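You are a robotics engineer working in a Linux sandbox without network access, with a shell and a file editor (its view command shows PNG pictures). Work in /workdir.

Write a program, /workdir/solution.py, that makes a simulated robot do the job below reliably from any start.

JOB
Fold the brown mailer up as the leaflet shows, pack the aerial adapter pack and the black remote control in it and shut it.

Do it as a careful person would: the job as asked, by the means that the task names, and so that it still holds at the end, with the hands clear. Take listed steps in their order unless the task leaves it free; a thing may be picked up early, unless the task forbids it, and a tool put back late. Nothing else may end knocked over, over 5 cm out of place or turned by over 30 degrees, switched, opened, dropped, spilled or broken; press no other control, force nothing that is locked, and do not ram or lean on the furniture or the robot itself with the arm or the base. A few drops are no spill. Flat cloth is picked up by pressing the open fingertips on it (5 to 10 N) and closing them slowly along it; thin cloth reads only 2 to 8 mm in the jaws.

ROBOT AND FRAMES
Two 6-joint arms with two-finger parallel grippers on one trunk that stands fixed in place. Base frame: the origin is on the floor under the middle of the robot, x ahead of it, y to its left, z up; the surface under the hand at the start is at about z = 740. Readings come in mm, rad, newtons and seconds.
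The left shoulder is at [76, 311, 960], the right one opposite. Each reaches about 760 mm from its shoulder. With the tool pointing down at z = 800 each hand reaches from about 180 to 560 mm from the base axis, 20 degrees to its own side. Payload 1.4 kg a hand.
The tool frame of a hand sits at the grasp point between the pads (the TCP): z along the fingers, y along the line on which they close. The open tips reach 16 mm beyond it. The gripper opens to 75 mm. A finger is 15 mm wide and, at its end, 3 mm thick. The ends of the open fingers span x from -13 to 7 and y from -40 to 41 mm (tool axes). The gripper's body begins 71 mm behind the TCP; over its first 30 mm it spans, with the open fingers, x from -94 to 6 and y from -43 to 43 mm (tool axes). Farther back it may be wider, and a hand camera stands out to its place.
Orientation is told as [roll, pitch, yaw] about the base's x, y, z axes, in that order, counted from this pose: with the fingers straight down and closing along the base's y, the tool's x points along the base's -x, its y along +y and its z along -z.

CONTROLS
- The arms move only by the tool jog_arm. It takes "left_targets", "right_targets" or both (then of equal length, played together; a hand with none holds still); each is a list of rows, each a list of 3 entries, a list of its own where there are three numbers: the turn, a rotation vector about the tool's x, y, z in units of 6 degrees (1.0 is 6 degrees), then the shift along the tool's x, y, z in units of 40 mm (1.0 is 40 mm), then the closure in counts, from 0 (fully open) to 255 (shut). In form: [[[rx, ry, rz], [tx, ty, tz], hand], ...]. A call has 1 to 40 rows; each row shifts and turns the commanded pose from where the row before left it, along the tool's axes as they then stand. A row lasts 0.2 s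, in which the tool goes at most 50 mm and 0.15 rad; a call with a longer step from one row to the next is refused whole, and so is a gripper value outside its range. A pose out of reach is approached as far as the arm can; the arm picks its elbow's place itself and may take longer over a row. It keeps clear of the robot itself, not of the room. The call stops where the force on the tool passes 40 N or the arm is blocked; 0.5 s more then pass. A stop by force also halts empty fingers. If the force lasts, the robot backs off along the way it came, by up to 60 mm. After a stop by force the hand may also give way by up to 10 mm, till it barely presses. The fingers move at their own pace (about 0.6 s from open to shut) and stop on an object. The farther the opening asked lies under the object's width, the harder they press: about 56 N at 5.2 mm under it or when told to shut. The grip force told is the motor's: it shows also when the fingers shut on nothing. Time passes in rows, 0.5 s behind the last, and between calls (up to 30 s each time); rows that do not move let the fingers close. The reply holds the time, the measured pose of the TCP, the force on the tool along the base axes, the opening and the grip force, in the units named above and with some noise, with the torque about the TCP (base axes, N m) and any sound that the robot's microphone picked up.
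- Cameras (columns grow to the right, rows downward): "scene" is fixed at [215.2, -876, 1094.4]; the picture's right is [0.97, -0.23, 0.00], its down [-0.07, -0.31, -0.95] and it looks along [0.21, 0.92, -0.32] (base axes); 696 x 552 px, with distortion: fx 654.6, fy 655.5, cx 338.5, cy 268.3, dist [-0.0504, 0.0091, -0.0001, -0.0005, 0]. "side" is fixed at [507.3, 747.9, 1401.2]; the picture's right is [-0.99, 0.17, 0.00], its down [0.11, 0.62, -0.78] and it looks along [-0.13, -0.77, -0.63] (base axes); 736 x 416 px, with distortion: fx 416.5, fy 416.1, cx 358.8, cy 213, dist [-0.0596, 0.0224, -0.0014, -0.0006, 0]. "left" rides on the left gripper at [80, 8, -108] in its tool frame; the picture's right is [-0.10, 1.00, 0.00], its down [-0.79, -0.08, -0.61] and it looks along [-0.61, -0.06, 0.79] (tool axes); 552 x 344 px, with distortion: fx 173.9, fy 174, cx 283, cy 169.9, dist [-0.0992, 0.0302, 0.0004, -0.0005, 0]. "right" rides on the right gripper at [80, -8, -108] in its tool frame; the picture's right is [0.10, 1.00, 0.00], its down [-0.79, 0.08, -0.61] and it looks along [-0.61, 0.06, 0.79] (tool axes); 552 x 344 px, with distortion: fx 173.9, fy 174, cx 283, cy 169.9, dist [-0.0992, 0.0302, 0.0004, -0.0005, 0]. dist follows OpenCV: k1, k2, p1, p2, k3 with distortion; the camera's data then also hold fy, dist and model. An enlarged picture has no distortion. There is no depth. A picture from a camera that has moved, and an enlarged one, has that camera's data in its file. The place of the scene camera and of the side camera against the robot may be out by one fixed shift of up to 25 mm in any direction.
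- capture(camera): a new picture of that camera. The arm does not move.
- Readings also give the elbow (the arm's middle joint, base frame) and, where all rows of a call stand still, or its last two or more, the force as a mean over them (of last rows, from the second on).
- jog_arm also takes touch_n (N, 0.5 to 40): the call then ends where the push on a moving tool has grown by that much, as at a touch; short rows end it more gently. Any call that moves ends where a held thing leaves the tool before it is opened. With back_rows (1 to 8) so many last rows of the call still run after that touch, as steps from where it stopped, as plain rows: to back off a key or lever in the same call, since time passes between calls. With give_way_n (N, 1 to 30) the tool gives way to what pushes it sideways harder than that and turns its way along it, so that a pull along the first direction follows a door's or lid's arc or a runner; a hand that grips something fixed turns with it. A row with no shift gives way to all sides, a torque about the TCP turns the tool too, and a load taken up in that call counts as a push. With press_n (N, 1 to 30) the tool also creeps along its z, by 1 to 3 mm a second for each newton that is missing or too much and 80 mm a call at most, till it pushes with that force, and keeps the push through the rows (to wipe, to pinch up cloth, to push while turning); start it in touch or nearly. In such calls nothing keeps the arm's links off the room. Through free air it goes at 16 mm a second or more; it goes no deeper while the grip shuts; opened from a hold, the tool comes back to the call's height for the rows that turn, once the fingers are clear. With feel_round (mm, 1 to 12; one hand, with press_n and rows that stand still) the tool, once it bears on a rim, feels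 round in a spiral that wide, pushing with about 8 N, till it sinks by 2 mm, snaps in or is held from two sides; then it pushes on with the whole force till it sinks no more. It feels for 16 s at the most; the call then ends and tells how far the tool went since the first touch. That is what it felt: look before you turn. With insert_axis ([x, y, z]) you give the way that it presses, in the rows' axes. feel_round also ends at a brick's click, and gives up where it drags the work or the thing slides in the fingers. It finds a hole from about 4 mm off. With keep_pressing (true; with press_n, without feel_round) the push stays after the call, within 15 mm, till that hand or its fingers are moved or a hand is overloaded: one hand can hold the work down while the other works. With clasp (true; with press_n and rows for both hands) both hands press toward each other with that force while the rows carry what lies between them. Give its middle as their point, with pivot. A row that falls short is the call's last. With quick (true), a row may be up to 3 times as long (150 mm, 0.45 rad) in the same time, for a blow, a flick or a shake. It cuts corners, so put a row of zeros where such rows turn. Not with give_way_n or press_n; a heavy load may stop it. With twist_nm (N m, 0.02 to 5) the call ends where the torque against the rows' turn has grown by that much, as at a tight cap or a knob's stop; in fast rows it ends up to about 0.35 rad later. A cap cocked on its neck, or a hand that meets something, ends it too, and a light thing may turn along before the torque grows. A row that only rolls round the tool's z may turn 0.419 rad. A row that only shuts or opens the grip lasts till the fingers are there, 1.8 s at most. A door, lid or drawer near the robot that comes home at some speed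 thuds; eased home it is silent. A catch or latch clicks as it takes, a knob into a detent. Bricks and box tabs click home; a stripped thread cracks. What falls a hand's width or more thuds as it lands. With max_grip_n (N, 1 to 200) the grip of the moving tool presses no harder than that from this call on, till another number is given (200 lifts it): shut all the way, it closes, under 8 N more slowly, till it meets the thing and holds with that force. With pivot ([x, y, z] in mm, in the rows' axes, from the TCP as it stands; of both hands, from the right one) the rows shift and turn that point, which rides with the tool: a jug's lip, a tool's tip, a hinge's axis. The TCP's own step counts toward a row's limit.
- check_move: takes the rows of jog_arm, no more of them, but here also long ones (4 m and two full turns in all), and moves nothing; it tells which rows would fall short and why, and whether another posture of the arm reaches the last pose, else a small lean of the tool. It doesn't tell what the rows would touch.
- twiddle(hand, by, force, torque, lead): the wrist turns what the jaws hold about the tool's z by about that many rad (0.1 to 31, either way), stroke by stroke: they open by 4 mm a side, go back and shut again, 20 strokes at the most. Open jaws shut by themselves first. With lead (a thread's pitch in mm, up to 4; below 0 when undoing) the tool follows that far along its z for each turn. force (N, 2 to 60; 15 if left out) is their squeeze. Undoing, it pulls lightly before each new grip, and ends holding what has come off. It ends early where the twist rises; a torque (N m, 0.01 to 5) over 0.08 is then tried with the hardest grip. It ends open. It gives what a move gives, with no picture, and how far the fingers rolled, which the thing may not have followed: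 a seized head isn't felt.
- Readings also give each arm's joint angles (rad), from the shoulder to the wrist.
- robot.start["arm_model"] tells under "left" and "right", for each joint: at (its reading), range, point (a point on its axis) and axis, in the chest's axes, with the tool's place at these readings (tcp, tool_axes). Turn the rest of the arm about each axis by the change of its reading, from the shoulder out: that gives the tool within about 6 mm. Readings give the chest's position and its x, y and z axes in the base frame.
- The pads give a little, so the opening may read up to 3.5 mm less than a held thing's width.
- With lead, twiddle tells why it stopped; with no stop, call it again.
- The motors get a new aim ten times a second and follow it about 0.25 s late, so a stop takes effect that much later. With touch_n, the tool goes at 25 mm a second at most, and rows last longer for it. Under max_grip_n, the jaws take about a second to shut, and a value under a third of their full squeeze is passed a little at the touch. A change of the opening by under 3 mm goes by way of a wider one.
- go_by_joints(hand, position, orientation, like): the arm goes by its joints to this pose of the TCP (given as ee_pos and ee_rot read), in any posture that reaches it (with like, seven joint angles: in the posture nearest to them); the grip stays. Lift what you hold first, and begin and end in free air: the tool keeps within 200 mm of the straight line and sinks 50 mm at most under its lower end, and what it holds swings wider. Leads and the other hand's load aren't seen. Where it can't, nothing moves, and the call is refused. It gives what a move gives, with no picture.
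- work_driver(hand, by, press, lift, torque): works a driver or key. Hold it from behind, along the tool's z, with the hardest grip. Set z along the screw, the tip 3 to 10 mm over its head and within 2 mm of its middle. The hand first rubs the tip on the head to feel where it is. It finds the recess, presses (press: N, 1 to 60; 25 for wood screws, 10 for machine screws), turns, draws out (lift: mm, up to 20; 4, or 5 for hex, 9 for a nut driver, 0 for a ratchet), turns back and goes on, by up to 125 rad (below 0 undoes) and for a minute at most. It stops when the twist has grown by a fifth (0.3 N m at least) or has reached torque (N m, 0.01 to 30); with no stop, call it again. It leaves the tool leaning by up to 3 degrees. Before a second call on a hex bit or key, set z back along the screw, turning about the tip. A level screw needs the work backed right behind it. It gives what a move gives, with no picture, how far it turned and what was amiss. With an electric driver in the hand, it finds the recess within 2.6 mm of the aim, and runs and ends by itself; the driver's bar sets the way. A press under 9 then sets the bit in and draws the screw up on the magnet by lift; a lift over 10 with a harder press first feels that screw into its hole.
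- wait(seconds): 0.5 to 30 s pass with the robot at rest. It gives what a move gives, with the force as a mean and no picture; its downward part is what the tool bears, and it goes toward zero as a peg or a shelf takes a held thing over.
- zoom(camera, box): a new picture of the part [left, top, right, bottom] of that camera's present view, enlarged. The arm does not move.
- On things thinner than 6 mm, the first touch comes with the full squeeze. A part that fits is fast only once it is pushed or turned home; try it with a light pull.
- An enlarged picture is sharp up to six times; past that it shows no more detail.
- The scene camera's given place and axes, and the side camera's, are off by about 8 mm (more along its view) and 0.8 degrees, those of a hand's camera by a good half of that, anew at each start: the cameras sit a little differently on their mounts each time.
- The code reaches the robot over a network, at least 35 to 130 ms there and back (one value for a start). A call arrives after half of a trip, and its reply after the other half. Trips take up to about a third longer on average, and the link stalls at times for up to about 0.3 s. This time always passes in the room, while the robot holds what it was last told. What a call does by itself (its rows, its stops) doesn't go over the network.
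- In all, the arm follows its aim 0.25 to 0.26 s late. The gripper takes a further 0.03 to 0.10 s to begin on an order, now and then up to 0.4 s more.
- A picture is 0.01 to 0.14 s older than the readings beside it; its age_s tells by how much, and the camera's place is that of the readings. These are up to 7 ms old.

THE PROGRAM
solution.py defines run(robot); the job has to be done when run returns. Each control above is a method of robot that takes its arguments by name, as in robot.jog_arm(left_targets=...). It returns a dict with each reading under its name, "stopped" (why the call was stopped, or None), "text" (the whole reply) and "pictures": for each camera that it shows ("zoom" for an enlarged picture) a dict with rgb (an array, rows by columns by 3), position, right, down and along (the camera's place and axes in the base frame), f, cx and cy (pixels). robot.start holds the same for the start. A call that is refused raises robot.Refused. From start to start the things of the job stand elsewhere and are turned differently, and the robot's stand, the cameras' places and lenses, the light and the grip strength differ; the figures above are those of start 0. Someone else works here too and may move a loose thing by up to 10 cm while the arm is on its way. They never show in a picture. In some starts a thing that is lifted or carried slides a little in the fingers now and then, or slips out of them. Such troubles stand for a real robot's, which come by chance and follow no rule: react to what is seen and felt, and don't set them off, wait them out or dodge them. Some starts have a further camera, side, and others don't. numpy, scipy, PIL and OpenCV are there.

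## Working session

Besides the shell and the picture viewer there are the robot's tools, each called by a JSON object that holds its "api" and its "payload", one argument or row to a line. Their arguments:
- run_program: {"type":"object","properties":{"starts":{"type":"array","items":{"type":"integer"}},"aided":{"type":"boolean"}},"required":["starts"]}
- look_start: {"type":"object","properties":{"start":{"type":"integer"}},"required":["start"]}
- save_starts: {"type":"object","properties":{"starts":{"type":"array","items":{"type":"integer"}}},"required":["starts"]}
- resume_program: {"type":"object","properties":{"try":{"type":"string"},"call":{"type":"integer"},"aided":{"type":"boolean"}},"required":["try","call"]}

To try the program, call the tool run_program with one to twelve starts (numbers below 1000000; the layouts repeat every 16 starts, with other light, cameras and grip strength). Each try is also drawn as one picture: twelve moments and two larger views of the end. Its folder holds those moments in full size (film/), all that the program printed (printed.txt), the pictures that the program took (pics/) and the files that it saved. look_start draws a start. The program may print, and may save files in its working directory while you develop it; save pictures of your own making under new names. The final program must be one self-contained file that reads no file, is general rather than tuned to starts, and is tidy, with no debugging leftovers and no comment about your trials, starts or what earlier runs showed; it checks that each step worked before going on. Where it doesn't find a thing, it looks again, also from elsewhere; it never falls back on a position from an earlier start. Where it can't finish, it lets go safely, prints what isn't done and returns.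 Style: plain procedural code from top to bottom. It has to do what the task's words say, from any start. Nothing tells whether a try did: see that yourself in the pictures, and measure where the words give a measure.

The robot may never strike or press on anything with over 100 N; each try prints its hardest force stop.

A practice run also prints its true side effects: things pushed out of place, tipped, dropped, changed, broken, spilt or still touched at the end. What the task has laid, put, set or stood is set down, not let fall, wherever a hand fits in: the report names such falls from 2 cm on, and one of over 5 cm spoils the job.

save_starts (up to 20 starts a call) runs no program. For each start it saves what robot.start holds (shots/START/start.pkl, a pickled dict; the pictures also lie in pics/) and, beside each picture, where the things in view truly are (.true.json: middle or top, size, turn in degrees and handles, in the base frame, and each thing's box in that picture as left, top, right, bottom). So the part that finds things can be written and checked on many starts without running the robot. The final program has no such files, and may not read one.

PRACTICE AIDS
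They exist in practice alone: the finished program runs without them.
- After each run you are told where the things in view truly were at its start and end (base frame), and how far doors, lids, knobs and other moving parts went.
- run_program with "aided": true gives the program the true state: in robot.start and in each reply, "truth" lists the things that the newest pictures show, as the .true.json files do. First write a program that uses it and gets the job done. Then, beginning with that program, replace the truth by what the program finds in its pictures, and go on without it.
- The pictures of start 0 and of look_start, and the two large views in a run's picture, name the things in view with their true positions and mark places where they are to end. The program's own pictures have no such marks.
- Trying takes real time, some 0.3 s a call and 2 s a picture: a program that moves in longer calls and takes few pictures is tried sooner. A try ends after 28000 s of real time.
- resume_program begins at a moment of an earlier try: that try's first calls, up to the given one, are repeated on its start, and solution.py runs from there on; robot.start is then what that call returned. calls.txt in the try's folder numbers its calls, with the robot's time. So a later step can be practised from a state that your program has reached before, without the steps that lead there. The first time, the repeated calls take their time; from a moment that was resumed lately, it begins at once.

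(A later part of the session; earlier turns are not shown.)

{"api": "run_program", "payload": {
  "starts": [148,149,150,151,152,153,154,155,156,157,158,159]
}}

```text
start 148: the program ran to its end; ended at 620 s after 288 calls; force stops 0; side effects: none; picture: runs/114_start148/film.png
truly, at the start (base frame, mm): brown mailer middle [427.0, 4.0, 741.0], turned -137.0 degrees; aerial adapter pack middle [338.0, -267.0, 750.0], turned -152.0 degrees; brown mailer inside top [430.0, 1.0, 743.0], turned -137.0 degrees; black remote control middle [282.0, 410.0, 749.0], turned -28.0 degrees; brown mailer left front ear middle [452.0, 146.0, 741.0], turned to -0.0 degrees (shut 90.0, open 0.0); brown mailer front wall middle [367.0, 68.0, 741.0], turned to 0.0 degrees (shut 90.0, open 0.0); brown mailer left outer wall middle [518.0, 90.0, 741.0], turned to -0.0 degrees (shut 90.0, open 0.0); brown mailer right inner wall middle [286.0, -129.0, 741.0], turned to 0.0 degrees (shut 90.0, open 0.0); brown mailer right wall top middle [311.0, -106.0, 741.0], turned to 0.0 degrees (shut 90.0, open 0.0); brown mailer left wall top middle [544.0, 114.0, 741.0], turned to 0.0 degrees (shut 90.0, open 0.0); brown mailer right outer wall middle [336.0, -82.0, 741.0], turned to -0.0 degrees (shut 90.0, open 0.0); brown mailer right front ear middle [284.0, -12.0, 741.0], turned to -0.0 degrees (shut 90.0, open 0.0); brown mailer left inner wall middle [569.0, 137.0, 741.0], turned to 0.0 degrees (shut 90.0, open 0.0); brown mailer right back ear middle [403.0, -138.0, 741.0], turned to 0.0 degrees (shut 90.0, open 0.0); brown mailer left back ear middle [570.0, 20.0, 741.0], turned to 0.0 degrees (shut 90.0, open 0.0); brown mailer back wall middle [488.0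, -60.0, 741.0], turned to -0.0 degrees (shut 90.0, open 0.0)
truly, at the end (base frame, mm): brown mailer middle [446.0, 36.0, 741.0], turned -88.0 degrees; aerial adapter pack middle [452.0, 5.0, 753.0], turned -175.0 degrees; brown mailer inside top [450.0, 36.0, 743.0], turned -88.0 degrees; black remote control middle [447.0, 71.0, 752.0], turned -90.0 degrees; brown mailer left wall top middle [442.0, 126.0, 805.0], turned to 89.7 degrees (shut 90.0, open 0.0); brown mailer left front ear middle [410.0, 125.0, 772.0], turned to 89.5 degrees (shut 90.0, open 0.0); brown mailer left outer wall middle [442.0, 129.0, 773.0], turned to 89.6 degrees (shut 90.0, open 0.0); brown mailer left inner wall middle [442.0, 122.0, 774.0], turned to 89.6 degrees (shut 90.0, open 0.0); brown mailer left lid wing middle [444.0, 113.0, 780.0], turned to 103.3 degrees (shut 90.0, open 0.0); brown mailer left back ear middle [473.0, 127.0, 771.0], turned to 89.5 degrees (shut 90.0, open 0.0); brown mailer right wall top middle [450.0, -54.0, 805.0], turned to 88.9 degrees (shut 90.0, open 0.0); brown mailer right front ear middle [417.0, -55.0, 772.0], turned to 89.5 degrees (shut 90.0, open 0.0); brown mailer right outer wall middle [450.0, -57.0, 773.0], turned to 89.6 degrees (shut 90.0, open 0.0); brown mailer lid middle [446.0, 36.0, 802.0], turned to 91.2 degrees (shut 90.0, open 0.0); brown mailer right inner wall middle [450.0, -50.0, 774.0], turned to 90.5 degrees (shut 90.0, open 0.0); brown mailer right lid wing middle [450.0, -41.0, 780.0], turned to 103.2 degrees (shut 90.0, open 0.0)
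truly, parts that move: brown mailer left front ear turns from 90 (shut) to 0 (open) degrees: -0 at the start, -32.5 to 172 on the way, 89.5 at the end; brown mailer front wall turns from 90 (shut) to 0 (open) degrees: 0 at the start, 0 to 150.6 on the way, 88.3 at the end; brown mailer left outer wall turns from 90 (shut) to 0 (open) degrees: -0 at the start, -0 to 90.3 on the way, 89.6 at the end; brown mailer right inner wall turns from 90 (shut) to 0 (open) degrees: 0 at the start, 0 to 111.3 on the way, 90.5 at the end; brown mailer right wall top turns from 90 (shut) to 0 (open) degrees: 0 at the start, 0 to 90.2 on the way, 88.9 at the end; brown mailer left wall top turns from 90 (shut) to 0 (open) degrees: 0 at the start, 0 to 91.5 on the way, 89.7 at the end; brown mailer right outer wall turns from 90 (shut) to 0 (open) degrees: -0 at the start, -0 to 90.4 on the way, 89.6 at the end; brown mailer right front ear turns from 90 (shut) to 0 (open) degrees: -0 at the start, -32.5 to 172 on the way, 89.5 at the end
The mailer is folded, packed and shut.

start 149: the program ran to its end; ended at 586 s after 275 calls; force stops 0; side effects: none; picture: runs/114_start149/film.png
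truly, at the start (base frame, mm): brown mailer middle [462.0, -77.0, 741.0], turned 151.0 degrees; aerial adapter pack middle [400.0, -526.0, 750.0], turned 163.0 degrees; brown mailer inside top [460.0, -81.0, 743.0], turned 151.0 degrees; black remote control middle [489.0, 159.0, 749.0], turned 107.0 degrees; brown mailer tuck flap middle [336.0, -301.0, 741.0], turned to -0.0 degrees (shut 90.0, open 0.0); brown mailer lid middle [377.0, -229.0, 741.0], turned to -0.0 degrees (shut 90.0, open 0.0); brown mailer right lid wing middle [285.0, -178.0, 741.0], turned to 0.0 degrees (shut 90.0, open 0.0); brown mailer left lid wing middle [468.0, -281.0, 741.0], turned to 0.0 degrees (shut 90.0, open 0.0); brown mailer back wall middle [419.0, -154.0, 741.0], turned to -0.0 degrees (shut 90.0, open 0.0); brown mailer right back ear middle [320.0, -96.0, 741.0], turned to 0.0 degrees (shut 90.0, open 0.0); brown mailer left back ear middle [520.0, -209.0, 741.0], turned to 0.0 degrees (shut 90.0, open 0.0); brown mailer right outer wall middle [353.0, -16.0, 741.0], turned to -0.0 degrees (shut 90.0, open 0.0); brown mailer left outer wall middle [571.0, -139.0, 741.0], turned to -0.0 degrees (shut 90.0, open 0.0); brown mailer right wall top middle [323.0, 1.0, 741.0], turned to 0.0 degrees (shut 90.0, open 0.0); brown mailer left wall top middle [602.0, -156.0, 741.0], turned to 0.0 degrees (shut 90.0, open 0.0); brown mailer right inner wall middle [293.0, 18.0, 741.0], turned to 0.0 degrees (shut 90.0, open 0.0)
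truly, at the end (base frame, mm): brown mailer middle [442.0, 38.0, 741.0], turned -85.0 degrees; aerial adapter pack middle [450.0, 8.0, 753.0], turned -173.0 degrees; brown mailer inside top [446.0, 39.0, 743.0], turned -85.0 degrees; black remote control middle [443.0, 70.0, 752.0], turned 95.0 degrees; brown mailer left wall top middle [435.0, 128.0, 805.0], turned to 89.6 degrees (shut 90.0, open 0.0); brown mailer left front ear middle [403.0, 125.0, 772.0], turned to 89.5 degrees (shut 90.0, open 0.0); brown mailer left outer wall middle [434.0, 132.0, 773.0], turned to 89.6 degrees (shut 90.0, open 0.0); brown mailer left inner wall middle [435.0, 124.0, 774.0], turned to 89.7 degrees (shut 90.0, open 0.0); brown mailer left lid wing middle [438.0, 115.0, 780.0], turned to 103.3 degrees (shut 90.0, open 0.0); brown mailer left back ear middle [466.0, 131.0, 772.0], turned to 89.5 degrees (shut 90.0, open 0.0); brown mailer right wall top middle [450.0, -52.0, 805.0], turned to 88.6 degrees (shut 90.0, open 0.0); brown mailer right front ear middle [418.0, -54.0, 772.0], turned to 89.5 degrees (shut 90.0, open 0.0); brown mailer right outer wall middle [450.0, -55.0, 773.0], turned to 89.6 degrees (shut 90.0, open 0.0); brown mailer lid middle [444.0, 38.0, 802.0], turned to 92.8 degrees (shut 90.0, open 0.0); brown mailer right inner wall middle [450.0, -48.0, 774.0], turned to 90.7 degrees (shut 90.0, open 0.0); brown mailer right lid wing middle [451.0, -38.0, 780.0], turned to 103.1 degrees (shut 90.0, open 0.0)
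truly, parts that move: brown mailer tuck flap turns from 90 (shut) to 0 (open) degrees: -0 at the start, -0 to 115.2 on the way, 86.6 at the end; brown mailer lid turns from 90 (shut) to 0 (open) degrees: -0 at the start, -24.1 to 92.8 on the way, 92.8 at the end; brown mailer right lid wing turns from 90 (shut) to 0 (open) degrees: 0 at the start, 0 to 172 on the way, 103.1 at the end; brown mailer left lid wing turns from 90 (shut) to 0 (open) degrees: 0 at the start, 0 to 172 on the way, 103.3 at the end; brown mailer back wall turns from 90 (shut) to 0 (open) degrees: -0 at the start, -0 to 160.4 on the way, 89.6 at the end; brown mailer right back ear turns from 90 (shut) to 0 (open) degrees: 0 at the start, -75.4 to 172 on the way, 89.5 at the end; brown mailer left back ear turns from 90 (shut) to 0 (open) degrees: 0 at the start, -75.4 to 172 on the way, 89.5 at the end; brown mailer right outer wall turns from 90 (shut) to 0 (open) degrees: -0 at the start, -0 to 90.1 on the way, 89.6 at the end
The mailer is folded, packed and shut.

start 150: the program ran to its end; ended at 634 s after 296 calls; force stops 1, the hardest at 42 N; side effects: none; picture: runs/114_start150/film.png
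truly, at the start (base frame, mm): brown mailer middle [345.0, -54.0, 741.0], turned -180.0 degrees; aerial adapter pack middle [312.0, -479.0, 750.0], turned 7.0 degrees; brown mailer inside top [345.0, -58.0, 743.0], turned -180.0 degrees; black remote control middle [257.0, 230.0, 749.0], turned -63.0 degrees; brown mailer tuck flap middle [347.0, -311.0, 741.0], turned to -0.0 degrees (shut 90.0, open 0.0); brown mailer lid middle [346.0, -228.0, 741.0], turned to -0.0 degrees (shut 90.0, open 0.0); brown mailer right front ear middle [230.0, 32.0, 741.0], turned to -0.0 degrees (shut 90.0, open 0.0); brown mailer front wall middle [344.0, 34.0, 741.0], turned to 0.0 degrees (shut 90.0, open 0.0); brown mailer right outer wall middle [220.0, -55.0, 741.0], turned to -0.0 degrees (shut 90.0, open 0.0); brown mailer left lid wing middle [451.0, -228.0, 741.0], turned to 0.0 degrees (shut 90.0, open 0.0); brown mailer right wall top middle [185.0, -55.0, 741.0], turned to -0.0 degrees (shut 90.0, open 0.0); brown mailer right lid wing middle [241.0, -229.0, 741.0], turned to 0.0 degrees (shut 90.0, open 0.0); brown mailer right inner wall middle [151.0, -55.0, 741.0], turned to -0.0 degrees (shut 90.0, open 0.0); brown mailer back wall middle [346.0, -142.0, 741.0], turned to -0.0 degrees (shut 90.0, open 0.0); brown mailer right back ear middle [231.0, -141.0, 741.0], turned to 0.0 degrees (shut 90.0, open 0.0); brown mailer left back ear middle [461.0, -140.0, 741.0], turned to 0.0 degrees (shut 90.0, open 0.0)
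truly, at the end (base frame, mm): brown mailer middle [453.0, 43.0, 741.0], turned -83.0 degrees; aerial adapter pack middle [460.0, 13.0, 753.0], turned 9.0 degrees; brown mailer inside top [456.0, 43.0, 743.0], turned -83.0 degrees; black remote control middle [450.0, 77.0, 752.0], turned -84.0 degrees; brown mailer left wall top middle [441.0, 132.0, 805.0], turned to 89.4 degrees (shut 90.0, open 0.0); brown mailer left front ear middle [410.0, 128.0, 772.0], turned to 89.5 degrees (shut 90.0, open 0.0); brown mailer left outer wall middle [441.0, 135.0, 773.0], turned to 89.6 degrees (shut 90.0, open 0.0); brown mailer left inner wall middle [442.0, 128.0, 774.0], turned to 89.9 degrees (shut 90.0, open 0.0); brown mailer left lid wing middle [444.0, 119.0, 780.0], turned to 103.3 degrees (shut 90.0, open 0.0); brown mailer left back ear middle [472.0, 136.0, 771.0], turned to 89.5 degrees (shut 90.0, open 0.0); brown mailer right wall top middle [464.0, -47.0, 805.0], turned to 88.5 degrees (shut 90.0, open 0.0); brown mailer right front ear middle [432.0, -51.0, 772.0], turned to 89.5 degrees (shut 90.0, open 0.0); brown mailer lid middle [453.0, 43.0, 802.0], turned to 91.4 degrees (shut 90.0, open 0.0); brown mailer right outer wall middle [464.0, -50.0, 773.0], turned to 89.6 degrees (shut 90.0, open 0.0); brown mailer right inner wall middle [463.0, -43.0, 774.0], turned to 90.8 degrees (shut 90.0, open 0.0); brown mailer front wall middle [396.0, 36.0, 773.0], turned to 89.0 degrees (shut 90.0, open 0.0)
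truly, parts that move: brown mailer tuck flap turns from 90 (shut) to 0 (open) degrees: -0 at the start, -0 to 115.2 on the way, 88.2 at the end; brown mailer lid turns from 90 (shut) to 0 (open) degrees: -0 at the start, -25.2 to 91.4 on the way, 91.4 at the end; brown mailer right front ear turns from 90 (shut) to 0 (open) degrees: -0 at the start, -37.1 to 172 on the way, 89.5 at the end; brown mailer front wall turns from 90 (shut) to 0 (open) degrees: 0 at the start, -0.3 to 151.9 on the way, 89 at the end; brown mailer right outer wall turns from 90 (shut) to 0 (open) degrees: -0 at the start, -0 to 90.3 on the way, 89.6 at the end; brown mailer left lid wing turns from 90 (shut) to 0 (open) degrees: 0 at the start, 0 to 172 on the way, 103.3 at the end; brown mailer right wall top turns from 90 (shut) to 0 (open) degrees: -0 at the start, -0.1 to 89.6 on the way, 88.5 at the end; brown mailer right lid wing turns from 90 (shut) to 0 (open) degrees: 0 at the start, 0 to 172 on the way, 103.2 at the end
The mailer is folded, packed and shut.

start 151: the program ran to its end; ended at 610 s after 272 calls; force stops 1, the hardest at 40 N; side effects: none; picture: runs/114_start151/film.png
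truly, at the start (base frame, mm): brown mailer middle [383.0, 13.0, 741.0], turned -144.0 degrees; aerial adapter pack middle [301.0, -244.0, 750.0], turned -54.0 degrees; brown mailer inside top [386.0, 10.0, 743.0], turned -144.0 degrees; black remote control middle [293.0, 221.0, 749.0], turned -148.0 degrees; brown mailer front wall middle [332.0, 85.0, 741.0], turned to 0.0 degrees (shut 90.0, open 0.0); brown mailer left front ear middle [426.0, 151.0, 741.0], turned to -0.0 degrees (shut 90.0, open 0.0); brown mailer right front ear middle [239.0, 17.0, 741.0], turned to -0.0 degrees (shut 90.0, open 0.0); brown mailer right wall top middle [253.0, -80.0, 741.0], turned to 0.0 degrees (shut 90.0, open 0.0); brown mailer right inner wall middle [225.0, -99.0, 741.0], turned to 0.0 degrees (shut 90.0, open 0.0); brown mailer right outer wall middle [281.0, -59.0, 741.0], turned to -0.0 degrees (shut 90.0, open 0.0); brown mailer left outer wall middle [485.0, 86.0, 741.0], turned to -0.0 degrees (shut 90.0, open 0.0); brown mailer right back ear middle [340.0, -124.0, 741.0], turned to 0.0 degrees (shut 90.0, open 0.0); brown mailer left wall top middle [513.0, 106.0, 741.0], turned to 0.0 degrees (shut 90.0, open 0.0); brown mailer back wall middle [434.0, -58.0, 741.0], turned to -0.0 degrees (shut 90.0, open 0.0); brown mailer left inner wall middle [541.0, 126.0, 741.0], turned to 0.0 degrees (shut 90.0, open 0.0); brown mailer right lid wing middle [399.0, -190.0, 741.0], turned to 0.0 degrees (shut 90.0, open 0.0)
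truly, at the end (base frame, mm): brown mailer middle [445.0, 30.0, 741.0], turned -84.0 degrees; aerial adapter pack middle [450.0, 0.0, 753.0], turned 7.0 degrees; brown mailer inside top [449.0, 30.0, 743.0], turned -84.0 degrees; black remote control middle [443.0, 62.0, 752.0], turned -84.0 degrees; brown mailer left wall top middle [435.0, 119.0, 805.0], turned to 89.5 degrees (shut 90.0, open 0.0); brown mailer left front ear middle [402.0, 116.0, 773.0], turned to 89.5 degrees (shut 90.0, open 0.0); brown mailer left outer wall middle [435.0, 123.0, 773.0], turned to 89.5 degrees (shut 90.0, open 0.0); brown mailer left inner wall middle [435.0, 116.0, 774.0], turned to 89.8 degrees (shut 90.0, open 0.0); brown mailer left lid wing middle [440.0, 106.0, 780.0], turned to 103.3 degrees (shut 90.0, open 0.0); brown mailer left back ear middle [467.0, 123.0, 772.0], turned to 89.5 degrees (shut 90.0, open 0.0); brown mailer right wall top middle [454.0, -60.0, 805.0], turned to 88.5 degrees (shut 90.0, open 0.0); brown mailer right front ear middle [422.0, -63.0, 773.0], turned to 89.5 degrees (shut 90.0, open 0.0); brown mailer right outer wall middle [455.0, -63.0, 773.0], turned to 89.5 degrees (shut 90.0, open 0.0); brown mailer right inner wall middle [454.0, -56.0, 774.0], turned to 90.9 degrees (shut 90.0, open 0.0); brown mailer right lid wing middle [457.0, -46.0, 780.0], turned to 103.2 degrees (shut 90.0, open 0.0); brown mailer lid middle [448.0, 30.0, 802.0], turned to 93.9 degrees (shut 90.0, open 0.0)
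truly, parts that move: brown mailer front wall turns from 90 (shut) to 0 (open) degrees: 0 at the start, 0 to 151.2 on the way, 87.8 at the end; brown mailer left front ear turns from 90 (shut) to 0 (open) degrees: -0 at the start, -34.4 to 172 on the way, 89.5 at the end; brown mailer right front ear turns from 90 (shut) to 0 (open) degrees: -0 at the start, -34.4 to 172 on the way, 89.5 at the end; brown mailer right wall top turns from 90 (shut) to 0 (open) degrees: 0 at the start, 0 to 89.8 on the way, 88.5 at the end; brown mailer right inner wall turns from 90 (shut) to 0 (open) degrees: 0 at the start, 0 to 110.9 on the way, 90.9 at the end; brown mailer right outer wall turns from 90 (shut) to 0 (open) degrees: -0 at the start, -0 to 90.4 on the way, 89.5 at the end; brown mailer left outer wall turns from 90 (shut) to 0 (open) degrees: -0 at the start, -0 to 90.4 on the way, 89.5 at the end; brown mailer right back ear turns from 90 (shut) to 0 (open) degrees: 0 at the start, -74.6 to 172 on the way, 89.5 at the end
The mailer is folded, packed and shut.

start 152: the program ran to its end; ended at 601 s after 278 calls; force stops 0; side effects: none; picture: runs/114_start152/film.png
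truly, at the start (base frame, mm): brown mailer middle [386.0, -33.0, 741.0], turned 15.0 degrees; aerial adapter pack middle [444.0, -325.0, 750.0], turned -4.0 degrees; brown mailer inside top [385.0, -30.0, 743.0], turned 15.0 degrees; black remote control middle [373.0, 340.0, 749.0], turned -91.0 degrees; brown mailer left front ear middle [298.0, -147.0, 741.0], turned to -0.0 degrees (shut 90.0, open 0.0); brown mailer front wall middle [409.0, -118.0, 741.0], turned to 0.0 degrees (shut 90.0, open 0.0); brown mailer lid middle [340.0, 135.0, 741.0], turned to -0.0 degrees (shut 90.0, open 0.0); brown mailer left outer wall middle [265.0, -66.0, 741.0], turned to -0.0 degrees (shut 90.0, open 0.0); brown mailer left lid wing middle [238.0, 107.0, 741.0], turned to 0.0 degrees (shut 90.0, open 0.0); brown mailer back wall middle [363.0, 52.0, 741.0], turned to -0.0 degrees (shut 90.0, open 0.0); brown mailer left wall top middle [232.0, -76.0, 741.0], turned to 0.0 degrees (shut 90.0, open 0.0); brown mailer tuck flap middle [318.0, 215.0, 741.0], turned to -0.0 degrees (shut 90.0, open 0.0); brown mailer left back ear middle [252.0, 20.0, 741.0], turned to 0.0 degrees (shut 90.0, open 0.0); brown mailer right front ear middle [520.0, -87.0, 741.0], turned to -0.0 degrees (shut 90.0, open 0.0); brown mailer left inner wall middle [199.0, -85.0, 741.0], turned to 0.0 degrees (shut 90.0, open 0.0); brown mailer right lid wing middle [441.0, 163.0, 741.0], turned to 0.0 degrees (shut 90.0, open 0.0)
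truly, at the end (base frame, mm): brown mailer middle [444.0, 27.0, 741.0], turned -85.0 degrees; aerial adapter pack middle [448.0, -1.0, 753.0], turned 5.0 degrees; brown mailer inside top [448.0, 28.0, 743.0], turned -85.0 degrees; black remote control middle [446.0, 61.0, 752.0], turned -86.0 degrees; brown mailer left wall top middle [436.0, 117.0, 805.0], turned to 89.5 degrees (shut 90.0, open 0.0); brown mailer left front ear middle [405.0, 114.0, 772.0], turned to 89.5 degrees (shut 90.0, open 0.0); brown mailer left outer wall middle [436.0, 120.0, 773.0], turned to 89.6 degrees (shut 90.0, open 0.0); brown mailer left inner wall middle [437.0, 113.0, 774.0], turned to 89.8 degrees (shut 90.0, open 0.0); brown mailer left lid wing middle [439.0, 104.0, 780.0], turned to 103.3 degrees (shut 90.0, open 0.0); brown mailer left back ear middle [468.0, 120.0, 771.0], turned to 89.5 degrees (shut 90.0, open 0.0); brown mailer right wall top middle [451.0, -63.0, 805.0], turned to 90.2 degrees (shut 90.0, open 0.0); brown mailer right front ear middle [419.0, -65.0, 772.0], turned to 89.5 degrees (shut 90.0, open 0.0); brown mailer right outer wall middle [451.0, -66.0, 773.0], turned to 89.6 degrees (shut 90.0, open 0.0); brown mailer right inner wall middle [451.0, -59.0, 773.0], turned to 89.1 degrees (shut 90.0, open 0.0); brown mailer lid middle [445.0, 27.0, 802.0], turned to 92.0 degrees (shut 90.0, open 0.0); brown mailer right lid wing middle [452.0, -49.0, 780.0], turned to 103.2 degrees (shut 90.0, open 0.0)
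truly, parts that move: brown mailer left front ear turns from 90 (shut) to 0 (open) degrees: -0 at the start, -33.1 to 172 on the way, 89.5 at the end; brown mailer front wall turns from 90 (shut) to 0 (open) degrees: 0 at the start, 0 to 150.8 on the way, 89.2 at the end; brown mailer lid turns from 90 (shut) to 0 (open) degrees: -0 at the start, -23.4 to 92 on the way, 92 at the end; brown mailer left outer wall turns from 90 (shut) to 0 (open) degrees: -0 at the start, -0 to 90.3 on the way, 89.6 at the end; brown mailer left lid wing turns from 90 (shut) to 0 (open) degrees: 0 at the start, 0 to 172 on the way, 103.3 at the end; brown mailer back wall turns from 90 (shut) to 0 (open) degrees: -0 at the start, -0 to 160 on the way, 90.4 at the end; brown mailer left wall top turns from 90 (shut) to 0 (open) degrees: 0 at the start, 0 to 90.8 on the way, 89.5 at the end; brown mailer tuck flap turns from 90 (shut) to 0 (open) degrees: -0 at the start, -0 to 115.2 on the way, 87.5 at the end
The mailer is folded, packed and shut.

start 153: the program ran to its end; ended at 628 s after 285 calls; force stops 0; side effects: none; picture: runs/114_start153/film.png
truly, at the start (base frame, mm): brown mailer middle [336.0, -96.0, 741.0], turned -43.0 degrees; aerial adapter pack middle [240.0, -448.0, 750.0], turned -156.0 degrees; brown mailer inside top [339.0, -93.0, 743.0], turned -43.0 degrees; black remote control middle [331.0, 259.0, 749.0], turned 31.0 degrees; brown mailer left back ear middle [312.0, 46.0, 741.0], turned to 0.0 degrees (shut 90.0, open 0.0); brown mailer left wall top middle [220.0, 14.0, 741.0], turned to 0.0 degrees (shut 90.0, open 0.0); brown mailer left outer wall middle [245.0, -10.0, 741.0], turned to -0.0 degrees (shut 90.0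, open 0.0); brown mailer left inner wall middle [195.0, 37.0, 741.0], turned to 0.0 degrees (shut 90.0, open 0.0); brown mailer left lid wing middle [380.0, 103.0, 741.0], turned to 0.0 degrees (shut 90.0, open 0.0); brown mailer right front ear middle [360.0, -238.0, 741.0], turned to -0.0 degrees (shut 90.0, open 0.0); brown mailer front wall middle [276.0, -160.0, 741.0], turned to 0.0 degrees (shut 90.0, open 0.0); brown mailer back wall middle [397.0, -32.0, 741.0], turned to -0.0 degrees (shut 90.0, open 0.0); brown mailer left front ear middle [193.0, -80.0, 741.0], turned to -0.0 degrees (shut 90.0, open 0.0); brown mailer right outer wall middle [427.0, -182.0, 741.0], turned to -0.0 degrees (shut 90.0, open 0.0); brown mailer lid middle [456.0, 30.0, 741.0], turned to -0.0 degrees (shut 90.0, open 0.0); brown mailer right wall top middle [452.0, -206.0, 741.0], turned to 0.0 degrees (shut 90.0, open 0.0)
truly, at the end (base frame, mm): brown mailer middle [447.0, 37.0, 741.0], turned -84.0 degrees; aerial adapter pack middle [456.0, 8.0, 753.0], turned -173.0 degrees; brown mailer inside top [451.0, 38.0, 743.0], turned -84.0 degrees; black remote control middle [444.0, 72.0, 752.0], turned 95.0 degrees; brown mailer left wall top middle [438.0, 127.0, 805.0], turned to 90.2 degrees (shut 90.0, open 0.0); brown mailer left front ear middle [405.0, 123.0, 773.0], turned to 89.5 degrees (shut 90.0, open 0.0); brown mailer left outer wall middle [437.0, 130.0, 773.0], turned to 89.6 degrees (shut 90.0, open 0.0); brown mailer left inner wall middle [438.0, 123.0, 774.0], turned to 89.1 degrees (shut 90.0, open 0.0); brown mailer left lid wing middle [441.0, 114.0, 780.0], turned to 103.3 degrees (shut 90.0, open 0.0); brown mailer left back ear middle [468.0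, 130.0, 771.0], turned to 89.5 degrees (shut 90.0, open 0.0); brown mailer right wall top middle [457.0, -52.0, 804.0], turned to 90.8 degrees (shut 90.0, open 0.0); brown mailer right front ear middle [425.0, -56.0, 773.0], turned to 89.5 degrees (shut 90.0, open 0.0); brown mailer right outer wall middle [458.0, -56.0, 773.0], turned to 89.6 degrees (shut 90.0, open 0.0); brown mailer lid middle [448.0, 37.0, 802.0], turned to 91.9 degrees (shut 90.0, open 0.0); brown mailer right inner wall middle [457.0, -49.0, 773.0], turned to 88.6 degrees (shut 90.0, open 0.0); brown mailer right lid wing middle [457.0, -39.0, 780.0], turned to 103.2 degrees (shut 90.0, open 0.0)
truly, parts that move: brown mailer left back ear turns from 90 (shut) to 0 (open) degrees: 0 at the start, -74.5 to 172 on the way, 89.5 at the end; brown mailer left wall top turns from 90 (shut) to 0 (open) degrees: 0 at the start, 0 to 91.4 on the way, 90.2 at the end; brown mailer left outer wall turns from 90 (shut) to 0 (open) degrees: -0 at the start, -0 to 90.5 on the way, 89.6 at the end; brown mailer left inner wall turns from 90 (shut) to 0 (open) degrees: 0 at the start, 0 to 111.8 on the way, 89.1 at the end; brown mailer left lid wing turns from 90 (shut) to 0 (open) degrees: 0 at the start, 0 to 172 on the way, 103.3 at the end; brown mailer right front ear turns from 90 (shut) to 0 (open) degrees: -0 at the start, -34.8 to 172 on the way, 89.5 at the end; brown mailer front wall turns from 90 (shut) to 0 (open) degrees: 0 at the start, 0 to 151.4 on the way, 87.7 at the end; brown mailer back wall turns from 90 (shut) to 0 (open) degrees: -0 at the start, -0 to 160.1 on the way, 90.6 at the end
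The mailer is folded, packed and shut.

start 154: the program ran to its end; ended at 637 s after 298 calls; force stops 0; side effects: none; picture: runs/114_start154/film.png
truly, at the start (base frame, mm): brown mailer middle [457.0, -85.0, 741.0], turned -66.0 degrees; aerial adapter pack middle [386.0, -381.0, 750.0], turned -29.0 degrees; brown mailer inside top [461.0, -83.0, 743.0], turned -66.0 degrees; black remote control middle [559.0, 201.0, 749.0], turned -6.0 degrees; brown mailer left inner wall middle [377.0, 92.0, 741.0], turned to 0.0 degrees (shut 90.0, open 0.0); brown mailer left wall top middle [391.0, 61.0, 741.0], turned to 0.0 degrees (shut 90.0, open 0.0); brown mailer left front ear middle [331.0, -16.0, 741.0], turned to -0.0 degrees (shut 90.0, open 0.0); brown mailer left outer wall middle [406.0, 29.0, 741.0], turned to -0.0 degrees (shut 90.0, open 0.0); brown mailer left back ear middle [489.0, 56.0, 741.0], turned to 0.0 degrees (shut 90.0, open 0.0); brown mailer front wall middle [377.0, -121.0, 741.0], turned to 0.0 degrees (shut 90.0, open 0.0); brown mailer back wall middle [537.0, -49.0, 741.0], turned to -0.0 degrees (shut 90.0, open 0.0); brown mailer left lid wing middle [573.0, 83.0, 741.0], turned to 0.0 degrees (shut 90.0, open 0.0); brown mailer lid middle [616.0, -13.0, 741.0], turned to -0.0 degrees (shut 90.0, open 0.0); brown mailer right front ear middle [426.0, -225.0, 741.0], turned to -0.0 degrees (shut 90.0, open 0.0); brown mailer right outer wall middle [509.0, -199.0, 741.0], turned to -0.0 degrees (shut 90.0, open 0.0); brown mailer right back ear middle [583.0, -154.0, 741.0], turned to 0.0 degrees (shut 90.0, open 0.0)
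truly, at the end (base frame, mm): brown mailer middle [442.0, 29.0, 741.0], turned -85.0 degrees; aerial adapter pack middle [446.0, -1.0, 753.0], turned 6.0 degrees; brown mailer inside top [446.0, 29.0, 743.0], turned -85.0 degrees; black remote control middle [443.0, 60.0, 752.0], turned 94.0 degrees; brown mailer left wall top middle [435.0, 118.0, 805.0], turned to 88.7 degrees (shut 90.0, open 0.0); brown mailer left front ear middle [403.0, 116.0, 772.0], turned to 89.5 degrees (shut 90.0, open 0.0); brown mailer left outer wall middle [435.0, 122.0, 773.0], turned to 89.6 degrees (shut 90.0, open 0.0); brown mailer left inner wall middle [435.0, 115.0, 774.0], turned to 90.7 degrees (shut 90.0, open 0.0); brown mailer left lid wing middle [439.0, 105.0, 780.0], turned to 103.3 degrees (shut 90.0, open 0.0); brown mailer left back ear middle [467.0, 121.0, 772.0], turned to 89.5 degrees (shut 90.0, open 0.0); brown mailer right wall top middle [450.0, -61.0, 805.0], turned to 89.1 degrees (shut 90.0, open 0.0); brown mailer right front ear middle [418.0, -64.0, 772.0], turned to 89.5 degrees (shut 90.0, open 0.0); brown mailer right outer wall middle [450.0, -65.0, 773.0], turned to 89.6 degrees (shut 90.0, open 0.0); brown mailer right inner wall middle [450.0, -58.0, 774.0], turned to 90.2 degrees (shut 90.0, open 0.0); brown mailer lid middle [445.0, 29.0, 802.0], turned to 93.0 degrees (shut 90.0, open 0.0); brown mailer right lid wing middle [452.0, -48.0, 780.0], turned to 103.2 degrees (shut 90.0, open 0.0)
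truly, parts that move: brown mailer left inner wall turns from 90 (shut) to 0 (open) degrees: 0 at the start, 0 to 111.5 on the way, 90.7 at the end; brown mailer left wall top turns from 90 (shut) to 0 (open) degrees: 0 at the start, 0 to 90.1 on the way, 88.7 at the end; brown mailer left front ear turns from 90 (shut) to 0 (open) degrees: -0 at the start, -34.5 to 172 on the way, 89.5 at the end; brown mailer left outer wall turns from 90 (shut) to 0 (open) degrees: -0 at the start, -0 to 90.3 on the way, 89.6 at the end; brown mailer left back ear turns from 90 (shut) to 0 (open) degrees: 0 at the start, -74.7 to 151.8 on the way, 89.5 at the end; brown mailer front wall turns from 90 (shut) to 0 (open) degrees: 0 at the start, 0 to 151.2 on the way, 88.9 at the end; brown mailer back wall turns from 90 (shut) to 0 (open) degrees: -0 at the start, -0 to 160.2 on the way, 89.4 at the end; brown mailer left lid wing turns from 90 (shut) to 0 (open) degrees: 0 at the start, 0 to 172 on the way, 103.3 at the end
The mailer is folded, packed and shut.

start 155: the program ran to its end; ended at 657 s after 296 calls; force stops 1, the hardest at 40 N; side effects: none; picture: runs/114_start155/film.png
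truly, at the start (base frame, mm): brown mailer middle [510.0, 5.0, 741.0], turned 68.0 degrees; aerial adapter pack middle [588.0, -366.0, 750.0], turned 134.0 degrees; brown mailer inside top [506.0, 7.0, 743.0], turned 68.0 degrees; black remote control middle [426.0, 299.0, 749.0], turned -35.0 degrees; brown mailer tuck flap middle [271.0, 100.0, 741.0], turned to -0.0 degrees (shut 90.0, open 0.0); brown mailer lid middle [348.0, 70.0, 741.0], turned to -0.0 degrees (shut 90.0, open 0.0); brown mailer right lid wing middle [386.0, 168.0, 741.0], turned to 0.0 degrees (shut 90.0, open 0.0); brown mailer back wall middle [428.0, 38.0, 741.0], turned to -0.0 degrees (shut 90.0, open 0.0); brown mailer left lid wing middle [308.0, -28.0, 741.0], turned to 0.0 degrees (shut 90.0, open 0.0); brown mailer right back ear middle [472.0, 144.0, 741.0], turned to 0.0 degrees (shut 90.0, open 0.0); brown mailer left back ear middle [387.0, -70.0, 741.0], turned to 0.0 degrees (shut 90.0, open 0.0); brown mailer right outer wall middle [556.0, 121.0, 741.0], turned to -0.0 degrees (shut 90.0, open 0.0); brown mailer right wall top middle [569.0, 154.0, 741.0], turned to 0.0 degrees (shut 90.0, open 0.0); brown mailer right inner wall middle [582.0, 185.0, 741.0], turned to 0.0 degrees (shut 90.0, open 0.0); brown mailer left outer wall middle [464.0, -111.0, 741.0], turned to -0.0 degrees (shut 90.0, open 0.0); brown mailer left wall top middle [451.0, -143.0, 741.0], turned to 0.0 degrees (shut 90.0, open 0.0)
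truly, at the end (base frame, mm): brown mailer middle [440.0, 29.0, 741.0], turned -86.0 degrees; aerial adapter pack middle [445.0, 1.0, 753.0], turned -176.0 degrees; brown mailer inside top [444.0, 30.0, 743.0], turned -86.0 degrees; black remote control middle [443.0, 63.0, 752.0], turned -87.0 degrees; brown mailer left wall top middle [434.0, 119.0, 805.0], turned to 89.1 degrees (shut 90.0, open 0.0); brown mailer left front ear middle [402.0, 117.0, 772.0], turned to 89.5 degrees (shut 90.0, open 0.0); brown mailer left outer wall middle [433.0, 123.0, 773.0], turned to 89.6 degrees (shut 90.0, open 0.0); brown mailer left inner wall middle [434.0, 116.0, 774.0], turned to 90.2 degrees (shut 90.0, open 0.0); brown mailer left lid wing middle [437.0, 106.0, 780.0], turned to 103.3 degrees (shut 90.0, open 0.0); brown mailer left back ear middle [465.0, 121.0, 772.0], turned to 89.5 degrees (shut 90.0, open 0.0); brown mailer right wall top middle [445.0, -61.0, 805.0], turned to 89.8 degrees (shut 90.0, open 0.0); brown mailer right front ear middle [413.0, -63.0, 772.0], turned to 89.5 degrees (shut 90.0, open 0.0); brown mailer right outer wall middle [446.0, -64.0, 773.0], turned to 89.6 degrees (shut 90.0, open 0.0); brown mailer lid middle [441.0, 29.0, 802.0], turned to 92.3 degrees (shut 90.0, open 0.0); brown mailer right inner wall middle [445.0, -57.0, 774.0], turned to 89.6 degrees (shut 90.0, open 0.0); brown mailer right lid wing middle [447.0, -47.0, 780.0], turned to 103.1 degrees (shut 90.0, open 0.0)
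truly, parts that move: brown mailer tuck flap turns from 90 (shut) to 0 (open) degrees: -0 at the start, -0 to 114.9 on the way, 87.1 at the end; brown mailer lid turns from 90 (shut) to 0 (open) degrees: -0 at the start, -21.4 to 92.4 on the way, 92.3 at the end; brown mailer right lid wing turns from 90 (shut) to 0 (open) degrees: 0 at the start, -0.1 to 172 on the way, 103.1 at the end; brown mailer back wall turns from 90 (shut) to 0 (open) degrees: -0 at the start, -0 to 158.5 on the way, 90.1 at the end; brown mailer left lid wing turns from 90 (shut) to 0 (open) degrees: 0 at the start, 0 to 172 on the way, 103.3 at the end; brown mailer right back ear turns from 90 (shut) to 0 (open) degrees: 0 at the start, -69.3 to 172 on the way, 89.5 at the end; brown mailer left back ear turns from 90 (shut) to 0 (open) degrees: 0 at the start, -69.3 to 172 on the way, 89.5 at the end; brown mailer right outer wall turns from 90 (shut) to 0 (open) degrees: -0 at the start, -0 to 90.3 on the way, 89.6 at the end
The mailer is folded, packed and shut.

start 156: the program ran to its end; ended at 588 s after 262 calls; force stops 0; side effects: none; picture: runs/114_start156/film.png
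truly, at the start (base frame, mm): brown mailer middle [396.0, -84.0, 741.0], turned -135.0 degrees; aerial adapter pack middle [425.0, -437.0, 750.0], turned 87.0 degrees; brown mailer inside top [399.0, -87.0, 743.0], turned -135.0 degrees; black remote control middle [555.0, 220.0, 749.0], turned 101.0 degrees; brown mailer right back ear middle [378.0, -227.0, 741.0], turned to 0.0 degrees (shut 90.0, open 0.0); brown mailer right wall top middle [284.0, -198.0, 741.0], turned to 0.0 degrees (shut 90.0, open 0.0); brown mailer right outer wall middle [309.0, -173.0, 741.0], turned to -0.0 degrees (shut 90.0, open 0.0); brown mailer right inner wall middle [260.0, -223.0, 741.0], turned to 0.0 degrees (shut 90.0, open 0.0); brown mailer right lid wing middle [447.0, -282.0, 741.0], turned to 0.0 degrees (shut 90.0, open 0.0); brown mailer back wall middle [459.0, -146.0, 741.0], turned to -0.0 degrees (shut 90.0, open 0.0); brown mailer right front ear middle [254.0, -105.0, 741.0], turned to -0.0 degrees (shut 90.0, open 0.0); brown mailer lid middle [521.0, -207.0, 741.0], turned to -0.0 degrees (shut 90.0, open 0.0); brown mailer front wall middle [334.0, -23.0, 741.0], turned to 0.0 degrees (shut 90.0, open 0.0); brown mailer tuck flap middle [580.0, -265.0, 741.0], turned to -0.0 degrees (shut 90.0, open 0.0); brown mailer left back ear middle [539.0, -63.0, 741.0], turned to 0.0 degrees (shut 90.0, open 0.0); brown mailer left lid wing middle [595.0, -132.0, 741.0], turned to 0.0 degrees (shut 90.0, open 0.0)
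truly, at the end (base frame, mm): brown mailer middle [444.0, 33.0, 741.0], turned -85.0 degrees; aerial adapter pack middle [446.0, 4.0, 753.0], turned -175.0 degrees; brown mailer inside top [448.0, 33.0, 743.0], turned -85.0 degrees; black remote control middle [445.0, 66.0, 752.0], turned 94.0 degrees; brown mailer left wall top middle [437.0, 123.0, 805.0], turned to 89.5 degrees (shut 90.0, open 0.0); brown mailer left front ear middle [405.0, 120.0, 772.0], turned to 89.5 degrees (shut 90.0, open 0.0); brown mailer left outer wall middle [437.0, 126.0, 773.0], turned to 89.6 degrees (shut 90.0, open 0.0); brown mailer left inner wall middle [438.0, 119.0, 774.0], turned to 89.9 degrees (shut 90.0, open 0.0); brown mailer left lid wing middle [441.0, 110.0, 780.0], turned to 103.3 degrees (shut 90.0, open 0.0); brown mailer left back ear middle [469.0, 125.0, 772.0], turned to 89.5 degrees (shut 90.0, open 0.0); brown mailer right wall top middle [452.0, -57.0, 805.0], turned to 88.7 degrees (shut 90.0, open 0.0); brown mailer right front ear middle [420.0, -59.0, 772.0], turned to 89.5 degrees (shut 90.0, open 0.0); brown mailer right outer wall middle [452.0, -60.0, 773.0], turned to 89.6 degrees (shut 90.0, open 0.0); brown mailer right inner wall middle [451.0, -53.0, 774.0], turned to 90.6 degrees (shut 90.0, open 0.0); brown mailer lid middle [447.0, 33.0, 802.0], turned to 92.9 degrees (shut 90.0, open 0.0); brown mailer right lid wing middle [453.0, -43.0, 780.0], turned to 103.2 degrees (shut 90.0, open 0.0)
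truly, parts that move: brown mailer right back ear turns from 90 (shut) to 0 (open) degrees: 0 at the start, -74.7 to 172 on the way, 89.5 at the end; brown mailer right wall top turns from 90 (shut) to 0 (open) degrees: 0 at the start, 0 to 89.8 on the way, 88.7 at the end; brown mailer right outer wall turns from 90 (shut) to 0 (open) degrees: -0 at the start, -0 to 90 on the way, 89.6 at the end; brown mailer right inner wall turns from 90 (shut) to 0 (open) degrees: 0 at the start, 0 to 110.7 on the way, 90.6 at the end; brown mailer right lid wing turns from 90 (shut) to 0 (open) degrees: 0 at the start, -0.3 to 172 on the way, 103.2 at the end; brown mailer back wall turns from 90 (shut) to 0 (open) degrees: -0 at the start, -0.1 to 160.2 on the way, 89.5 at the end; brown mailer right front ear turns from 90 (shut) to 0 (open) degrees: -0 at the start, -30.9 to 172 on the way, 89.5 at the end; brown mailer lid turns from 90 (shut) to 0 (open) degrees: -0 at the start, -23.3 to 93 on the way, 92.9 at the end
The mailer is folded, packed and shut.

start 157: the program ran to its end; ended at 665 s after 301 calls; force stops 0; side effects: none; picture: runs/114_start157/film.png
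truly, at the start (base frame, mm): brown mailer middle [414.0, -37.0, 741.0], turned -101.0 degrees; aerial adapter pack middle [419.0, -401.0, 750.0], turned 83.0 degrees; brown mailer inside top [418.0, -37.0, 743.0], turned -101.0 degrees; black remote control middle [520.0, 355.0, 749.0], turned 134.0 degrees; brown mailer right inner wall middle [377.0, -227.0, 741.0], turned to 0.0 degrees (shut 90.0, open 0.0); brown mailer right wall top middle [383.0, -193.0, 741.0], turned to 0.0 degrees (shut 90.0, open 0.0); brown mailer right outer wall middle [390.0, -159.0, 741.0], turned to -0.0 degrees (shut 90.0, open 0.0); brown mailer right front ear middle [307.0, -133.0, 741.0], turned to -0.0 degrees (shut 90.0, open 0.0); brown mailer left inner wall middle [452.0, 154.0, 741.0], turned to 0.0 degrees (shut 90.0, open 0.0); white light guide middle [582.0, 810.0, 752.0], turned -90.0 degrees; brown mailer right back ear middle [477.0, -166.0, 741.0], turned to 0.0 degrees (shut 90.0, open 0.0)
truly, at the end (base frame, mm): brown mailer middle [439.0, 21.0, 741.0], turned -86.0 degrees; aerial adapter pack middle [446.0, -9.0, 753.0], turned -173.0 degrees; brown mailer inside top [443.0, 21.0, 743.0], turned -86.0 degrees; black remote control middle [442.0, 53.0, 752.0], turned 93.0 degrees; brown mailer left wall top middle [432.0, 111.0, 805.0], turned to 89.2 degrees (shut 90.0, open 0.0); brown mailer left front ear middle [400.0, 108.0, 772.0], turned to 89.5 degrees (shut 90.0, open 0.0); brown mailer left outer wall middle [432.0, 114.0, 773.0], turned to 89.6 degrees (shut 90.0, open 0.0); brown mailer left inner wall middle [433.0, 107.0, 774.0], turned to 90.2 degrees (shut 90.0, open 0.0); brown mailer left lid wing middle [436.0, 97.0, 780.0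], turned to 103.3 degrees (shut 90.0, open 0.0); brown mailer left back ear middle [464.0, 113.0, 772.0], turned to 89.5 degrees (shut 90.0, open 0.0); brown mailer right wall top middle [445.0, -69.0, 805.0], turned to 90.1 degrees (shut 90.0, open 0.0); brown mailer right front ear middle [413.0, -72.0, 772.0], turned to 89.5 degrees (shut 90.0, open 0.0); brown mailer right outer wall middle [446.0, -73.0, 773.0], turned to 89.6 degrees (shut 90.0, open 0.0); brown mailer right inner wall middle [445.0, -66.0, 774.0], turned to 89.3 degrees (shut 90.0, open 0.0); brown mailer right lid wing middle [447.0, -56.0, 780.0], turned to 103.1 degrees (shut 90.0, open 0.0); brown mailer lid middle [441.0, 21.0, 802.0], turned to 92.5 degrees (shut 90.0, open 0.0)
truly, parts that move: brown mailer right inner wall turns from 90 (shut) to 0 (open) degrees: 0 at the start, 0 to 110.5 on the way, 89.3 at the end; brown mailer right wall top turns from 90 (shut) to 0 (open) degrees: 0 at the start, 0 to 90.8 on the way, 90.1 at the end; brown mailer right outer wall turns from 90 (shut) to 0 (open) degrees: -0 at the start, -0 to 90.1 on the way, 89.6 at the end; brown mailer right front ear turns from 90 (shut) to 0 (open) degrees: -0 at the start, -36.6 to 172 on the way, 89.5 at the end; brown mailer left inner wall turns from 90 (shut) to 0 (open) degrees: 0 at the start, 0 to 105.2 on the way, 90.2 at the end; brown mailer right back ear turns from 90 (shut) to 0 (open) degrees: 0 at the start, -42.6 to 172 on the way, 89.5 at the end; brown mailer left front ear turns from 90 (shut) to 0 (open) degrees: -0 at the start, -36.6 to 172 on the way, 89.5 at the end; brown mailer left wall top turns from 90 (shut) to 0 (open) degrees: 0 at the start, 0 to 90.1 on the way, 89.2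 at the end
The mailer is folded, packed and shut.

start 158: the program ran to its end; ended at 648 s after 286 calls; force stops 0; side effects: none; picture: runs/114_start158/film.png
truly, at the start (base frame, mm): brown mailer middle [355.0, -57.0, 741.0], turned 44.0 degrees; aerial adapter pack middle [488.0, -237.0, 750.0], turned -8.0 degrees; brown mailer inside top [353.0, -54.0, 743.0], turned 44.0 degrees; black remote control middle [441.0, 274.0, 749.0], turned -105.0 degrees; brown mailer left front ear middle [333.0, -199.0, 741.0], turned to -0.0 degrees (shut 90.0, open 0.0); brown mailer front wall middle [416.0, -120.0, 741.0], turned to 0.0 degrees (shut 90.0, open 0.0); brown mailer left outer wall middle [265.0, -144.0, 741.0], turned to -0.0 degrees (shut 90.0, open 0.0); brown mailer left wall top middle [240.0, -168.0, 741.0], turned to 0.0 degrees (shut 90.0, open 0.0); brown mailer right lid wing middle [310.0, 142.0, 741.0], turned to 0.0 degrees (shut 90.0, open 0.0); brown mailer left inner wall middle [215.0, -192.0, 741.0], turned to 0.0 degrees (shut 90.0, open 0.0); brown mailer right back ear middle [378.0, 85.0, 741.0], turned to 0.0 degrees (shut 90.0, open 0.0); brown mailer lid middle [234.0, 69.0, 741.0], turned to -0.0 degrees (shut 90.0, open 0.0); brown mailer back wall middle [294.0, 6.0, 741.0], turned to -0.0 degrees (shut 90.0, open 0.0); brown mailer left back ear middle [212.0, -74.0, 741.0], turned to 0.0 degrees (shut 90.0, open 0.0); brown mailer tuck flap middle [177.0, 128.0, 741.0], turned to -0.0 degrees (shut 90.0, open 0.0); brown mailer right front ear middle [498.0, -40.0, 741.0], turned to -0.0 degrees (shut 90.0, open 0.0)
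truly, at the end (base frame, mm): brown mailer middle [448.0, 38.0, 741.0], turned -85.0 degrees; aerial adapter pack middle [451.0, 8.0, 753.0], turned 8.0 degrees; brown mailer inside top [452.0, 38.0, 743.0], turned -85.0 degrees; black remote control middle [450.0, 72.0, 752.0], turned -85.0 degrees; brown mailer left wall top middle [439.0, 127.0, 804.0], turned to 91.1 degrees (shut 90.0, open 0.0); brown mailer left front ear middle [407.0, 124.0, 772.0], turned to 89.5 degrees (shut 90.0, open 0.0); brown mailer left outer wall middle [439.0, 131.0, 773.0], turned to 89.6 degrees (shut 90.0, open 0.0); brown mailer left inner wall middle [440.0, 124.0, 773.0], turned to 88.2 degrees (shut 90.0, open 0.0); brown mailer left lid wing middle [443.0, 114.0, 780.0], turned to 103.3 degrees (shut 90.0, open 0.0); brown mailer left back ear middle [471.0, 130.0, 772.0], turned to 89.5 degrees (shut 90.0, open 0.0); brown mailer right wall top middle [457.0, -52.0, 804.0], turned to 93.4 degrees (shut 90.0, open 0.0); brown mailer right front ear middle [425.0, -55.0, 772.0], turned to 89.5 degrees (shut 90.0, open 0.0); brown mailer right outer wall middle [457.0, -56.0, 773.0], turned to 89.6 degrees (shut 90.0, open 0.0); brown mailer lid middle [450.0, 38.0, 802.0], turned to 92.9 degrees (shut 90.0, open 0.0); brown mailer right inner wall middle [456.0, -48.0, 773.0], turned to 85.9 degrees (shut 90.0, open 0.0); brown mailer right lid wing middle [458.0, -39.0, 780.0], turned to 103.2 degrees (shut 90.0, open 0.0)
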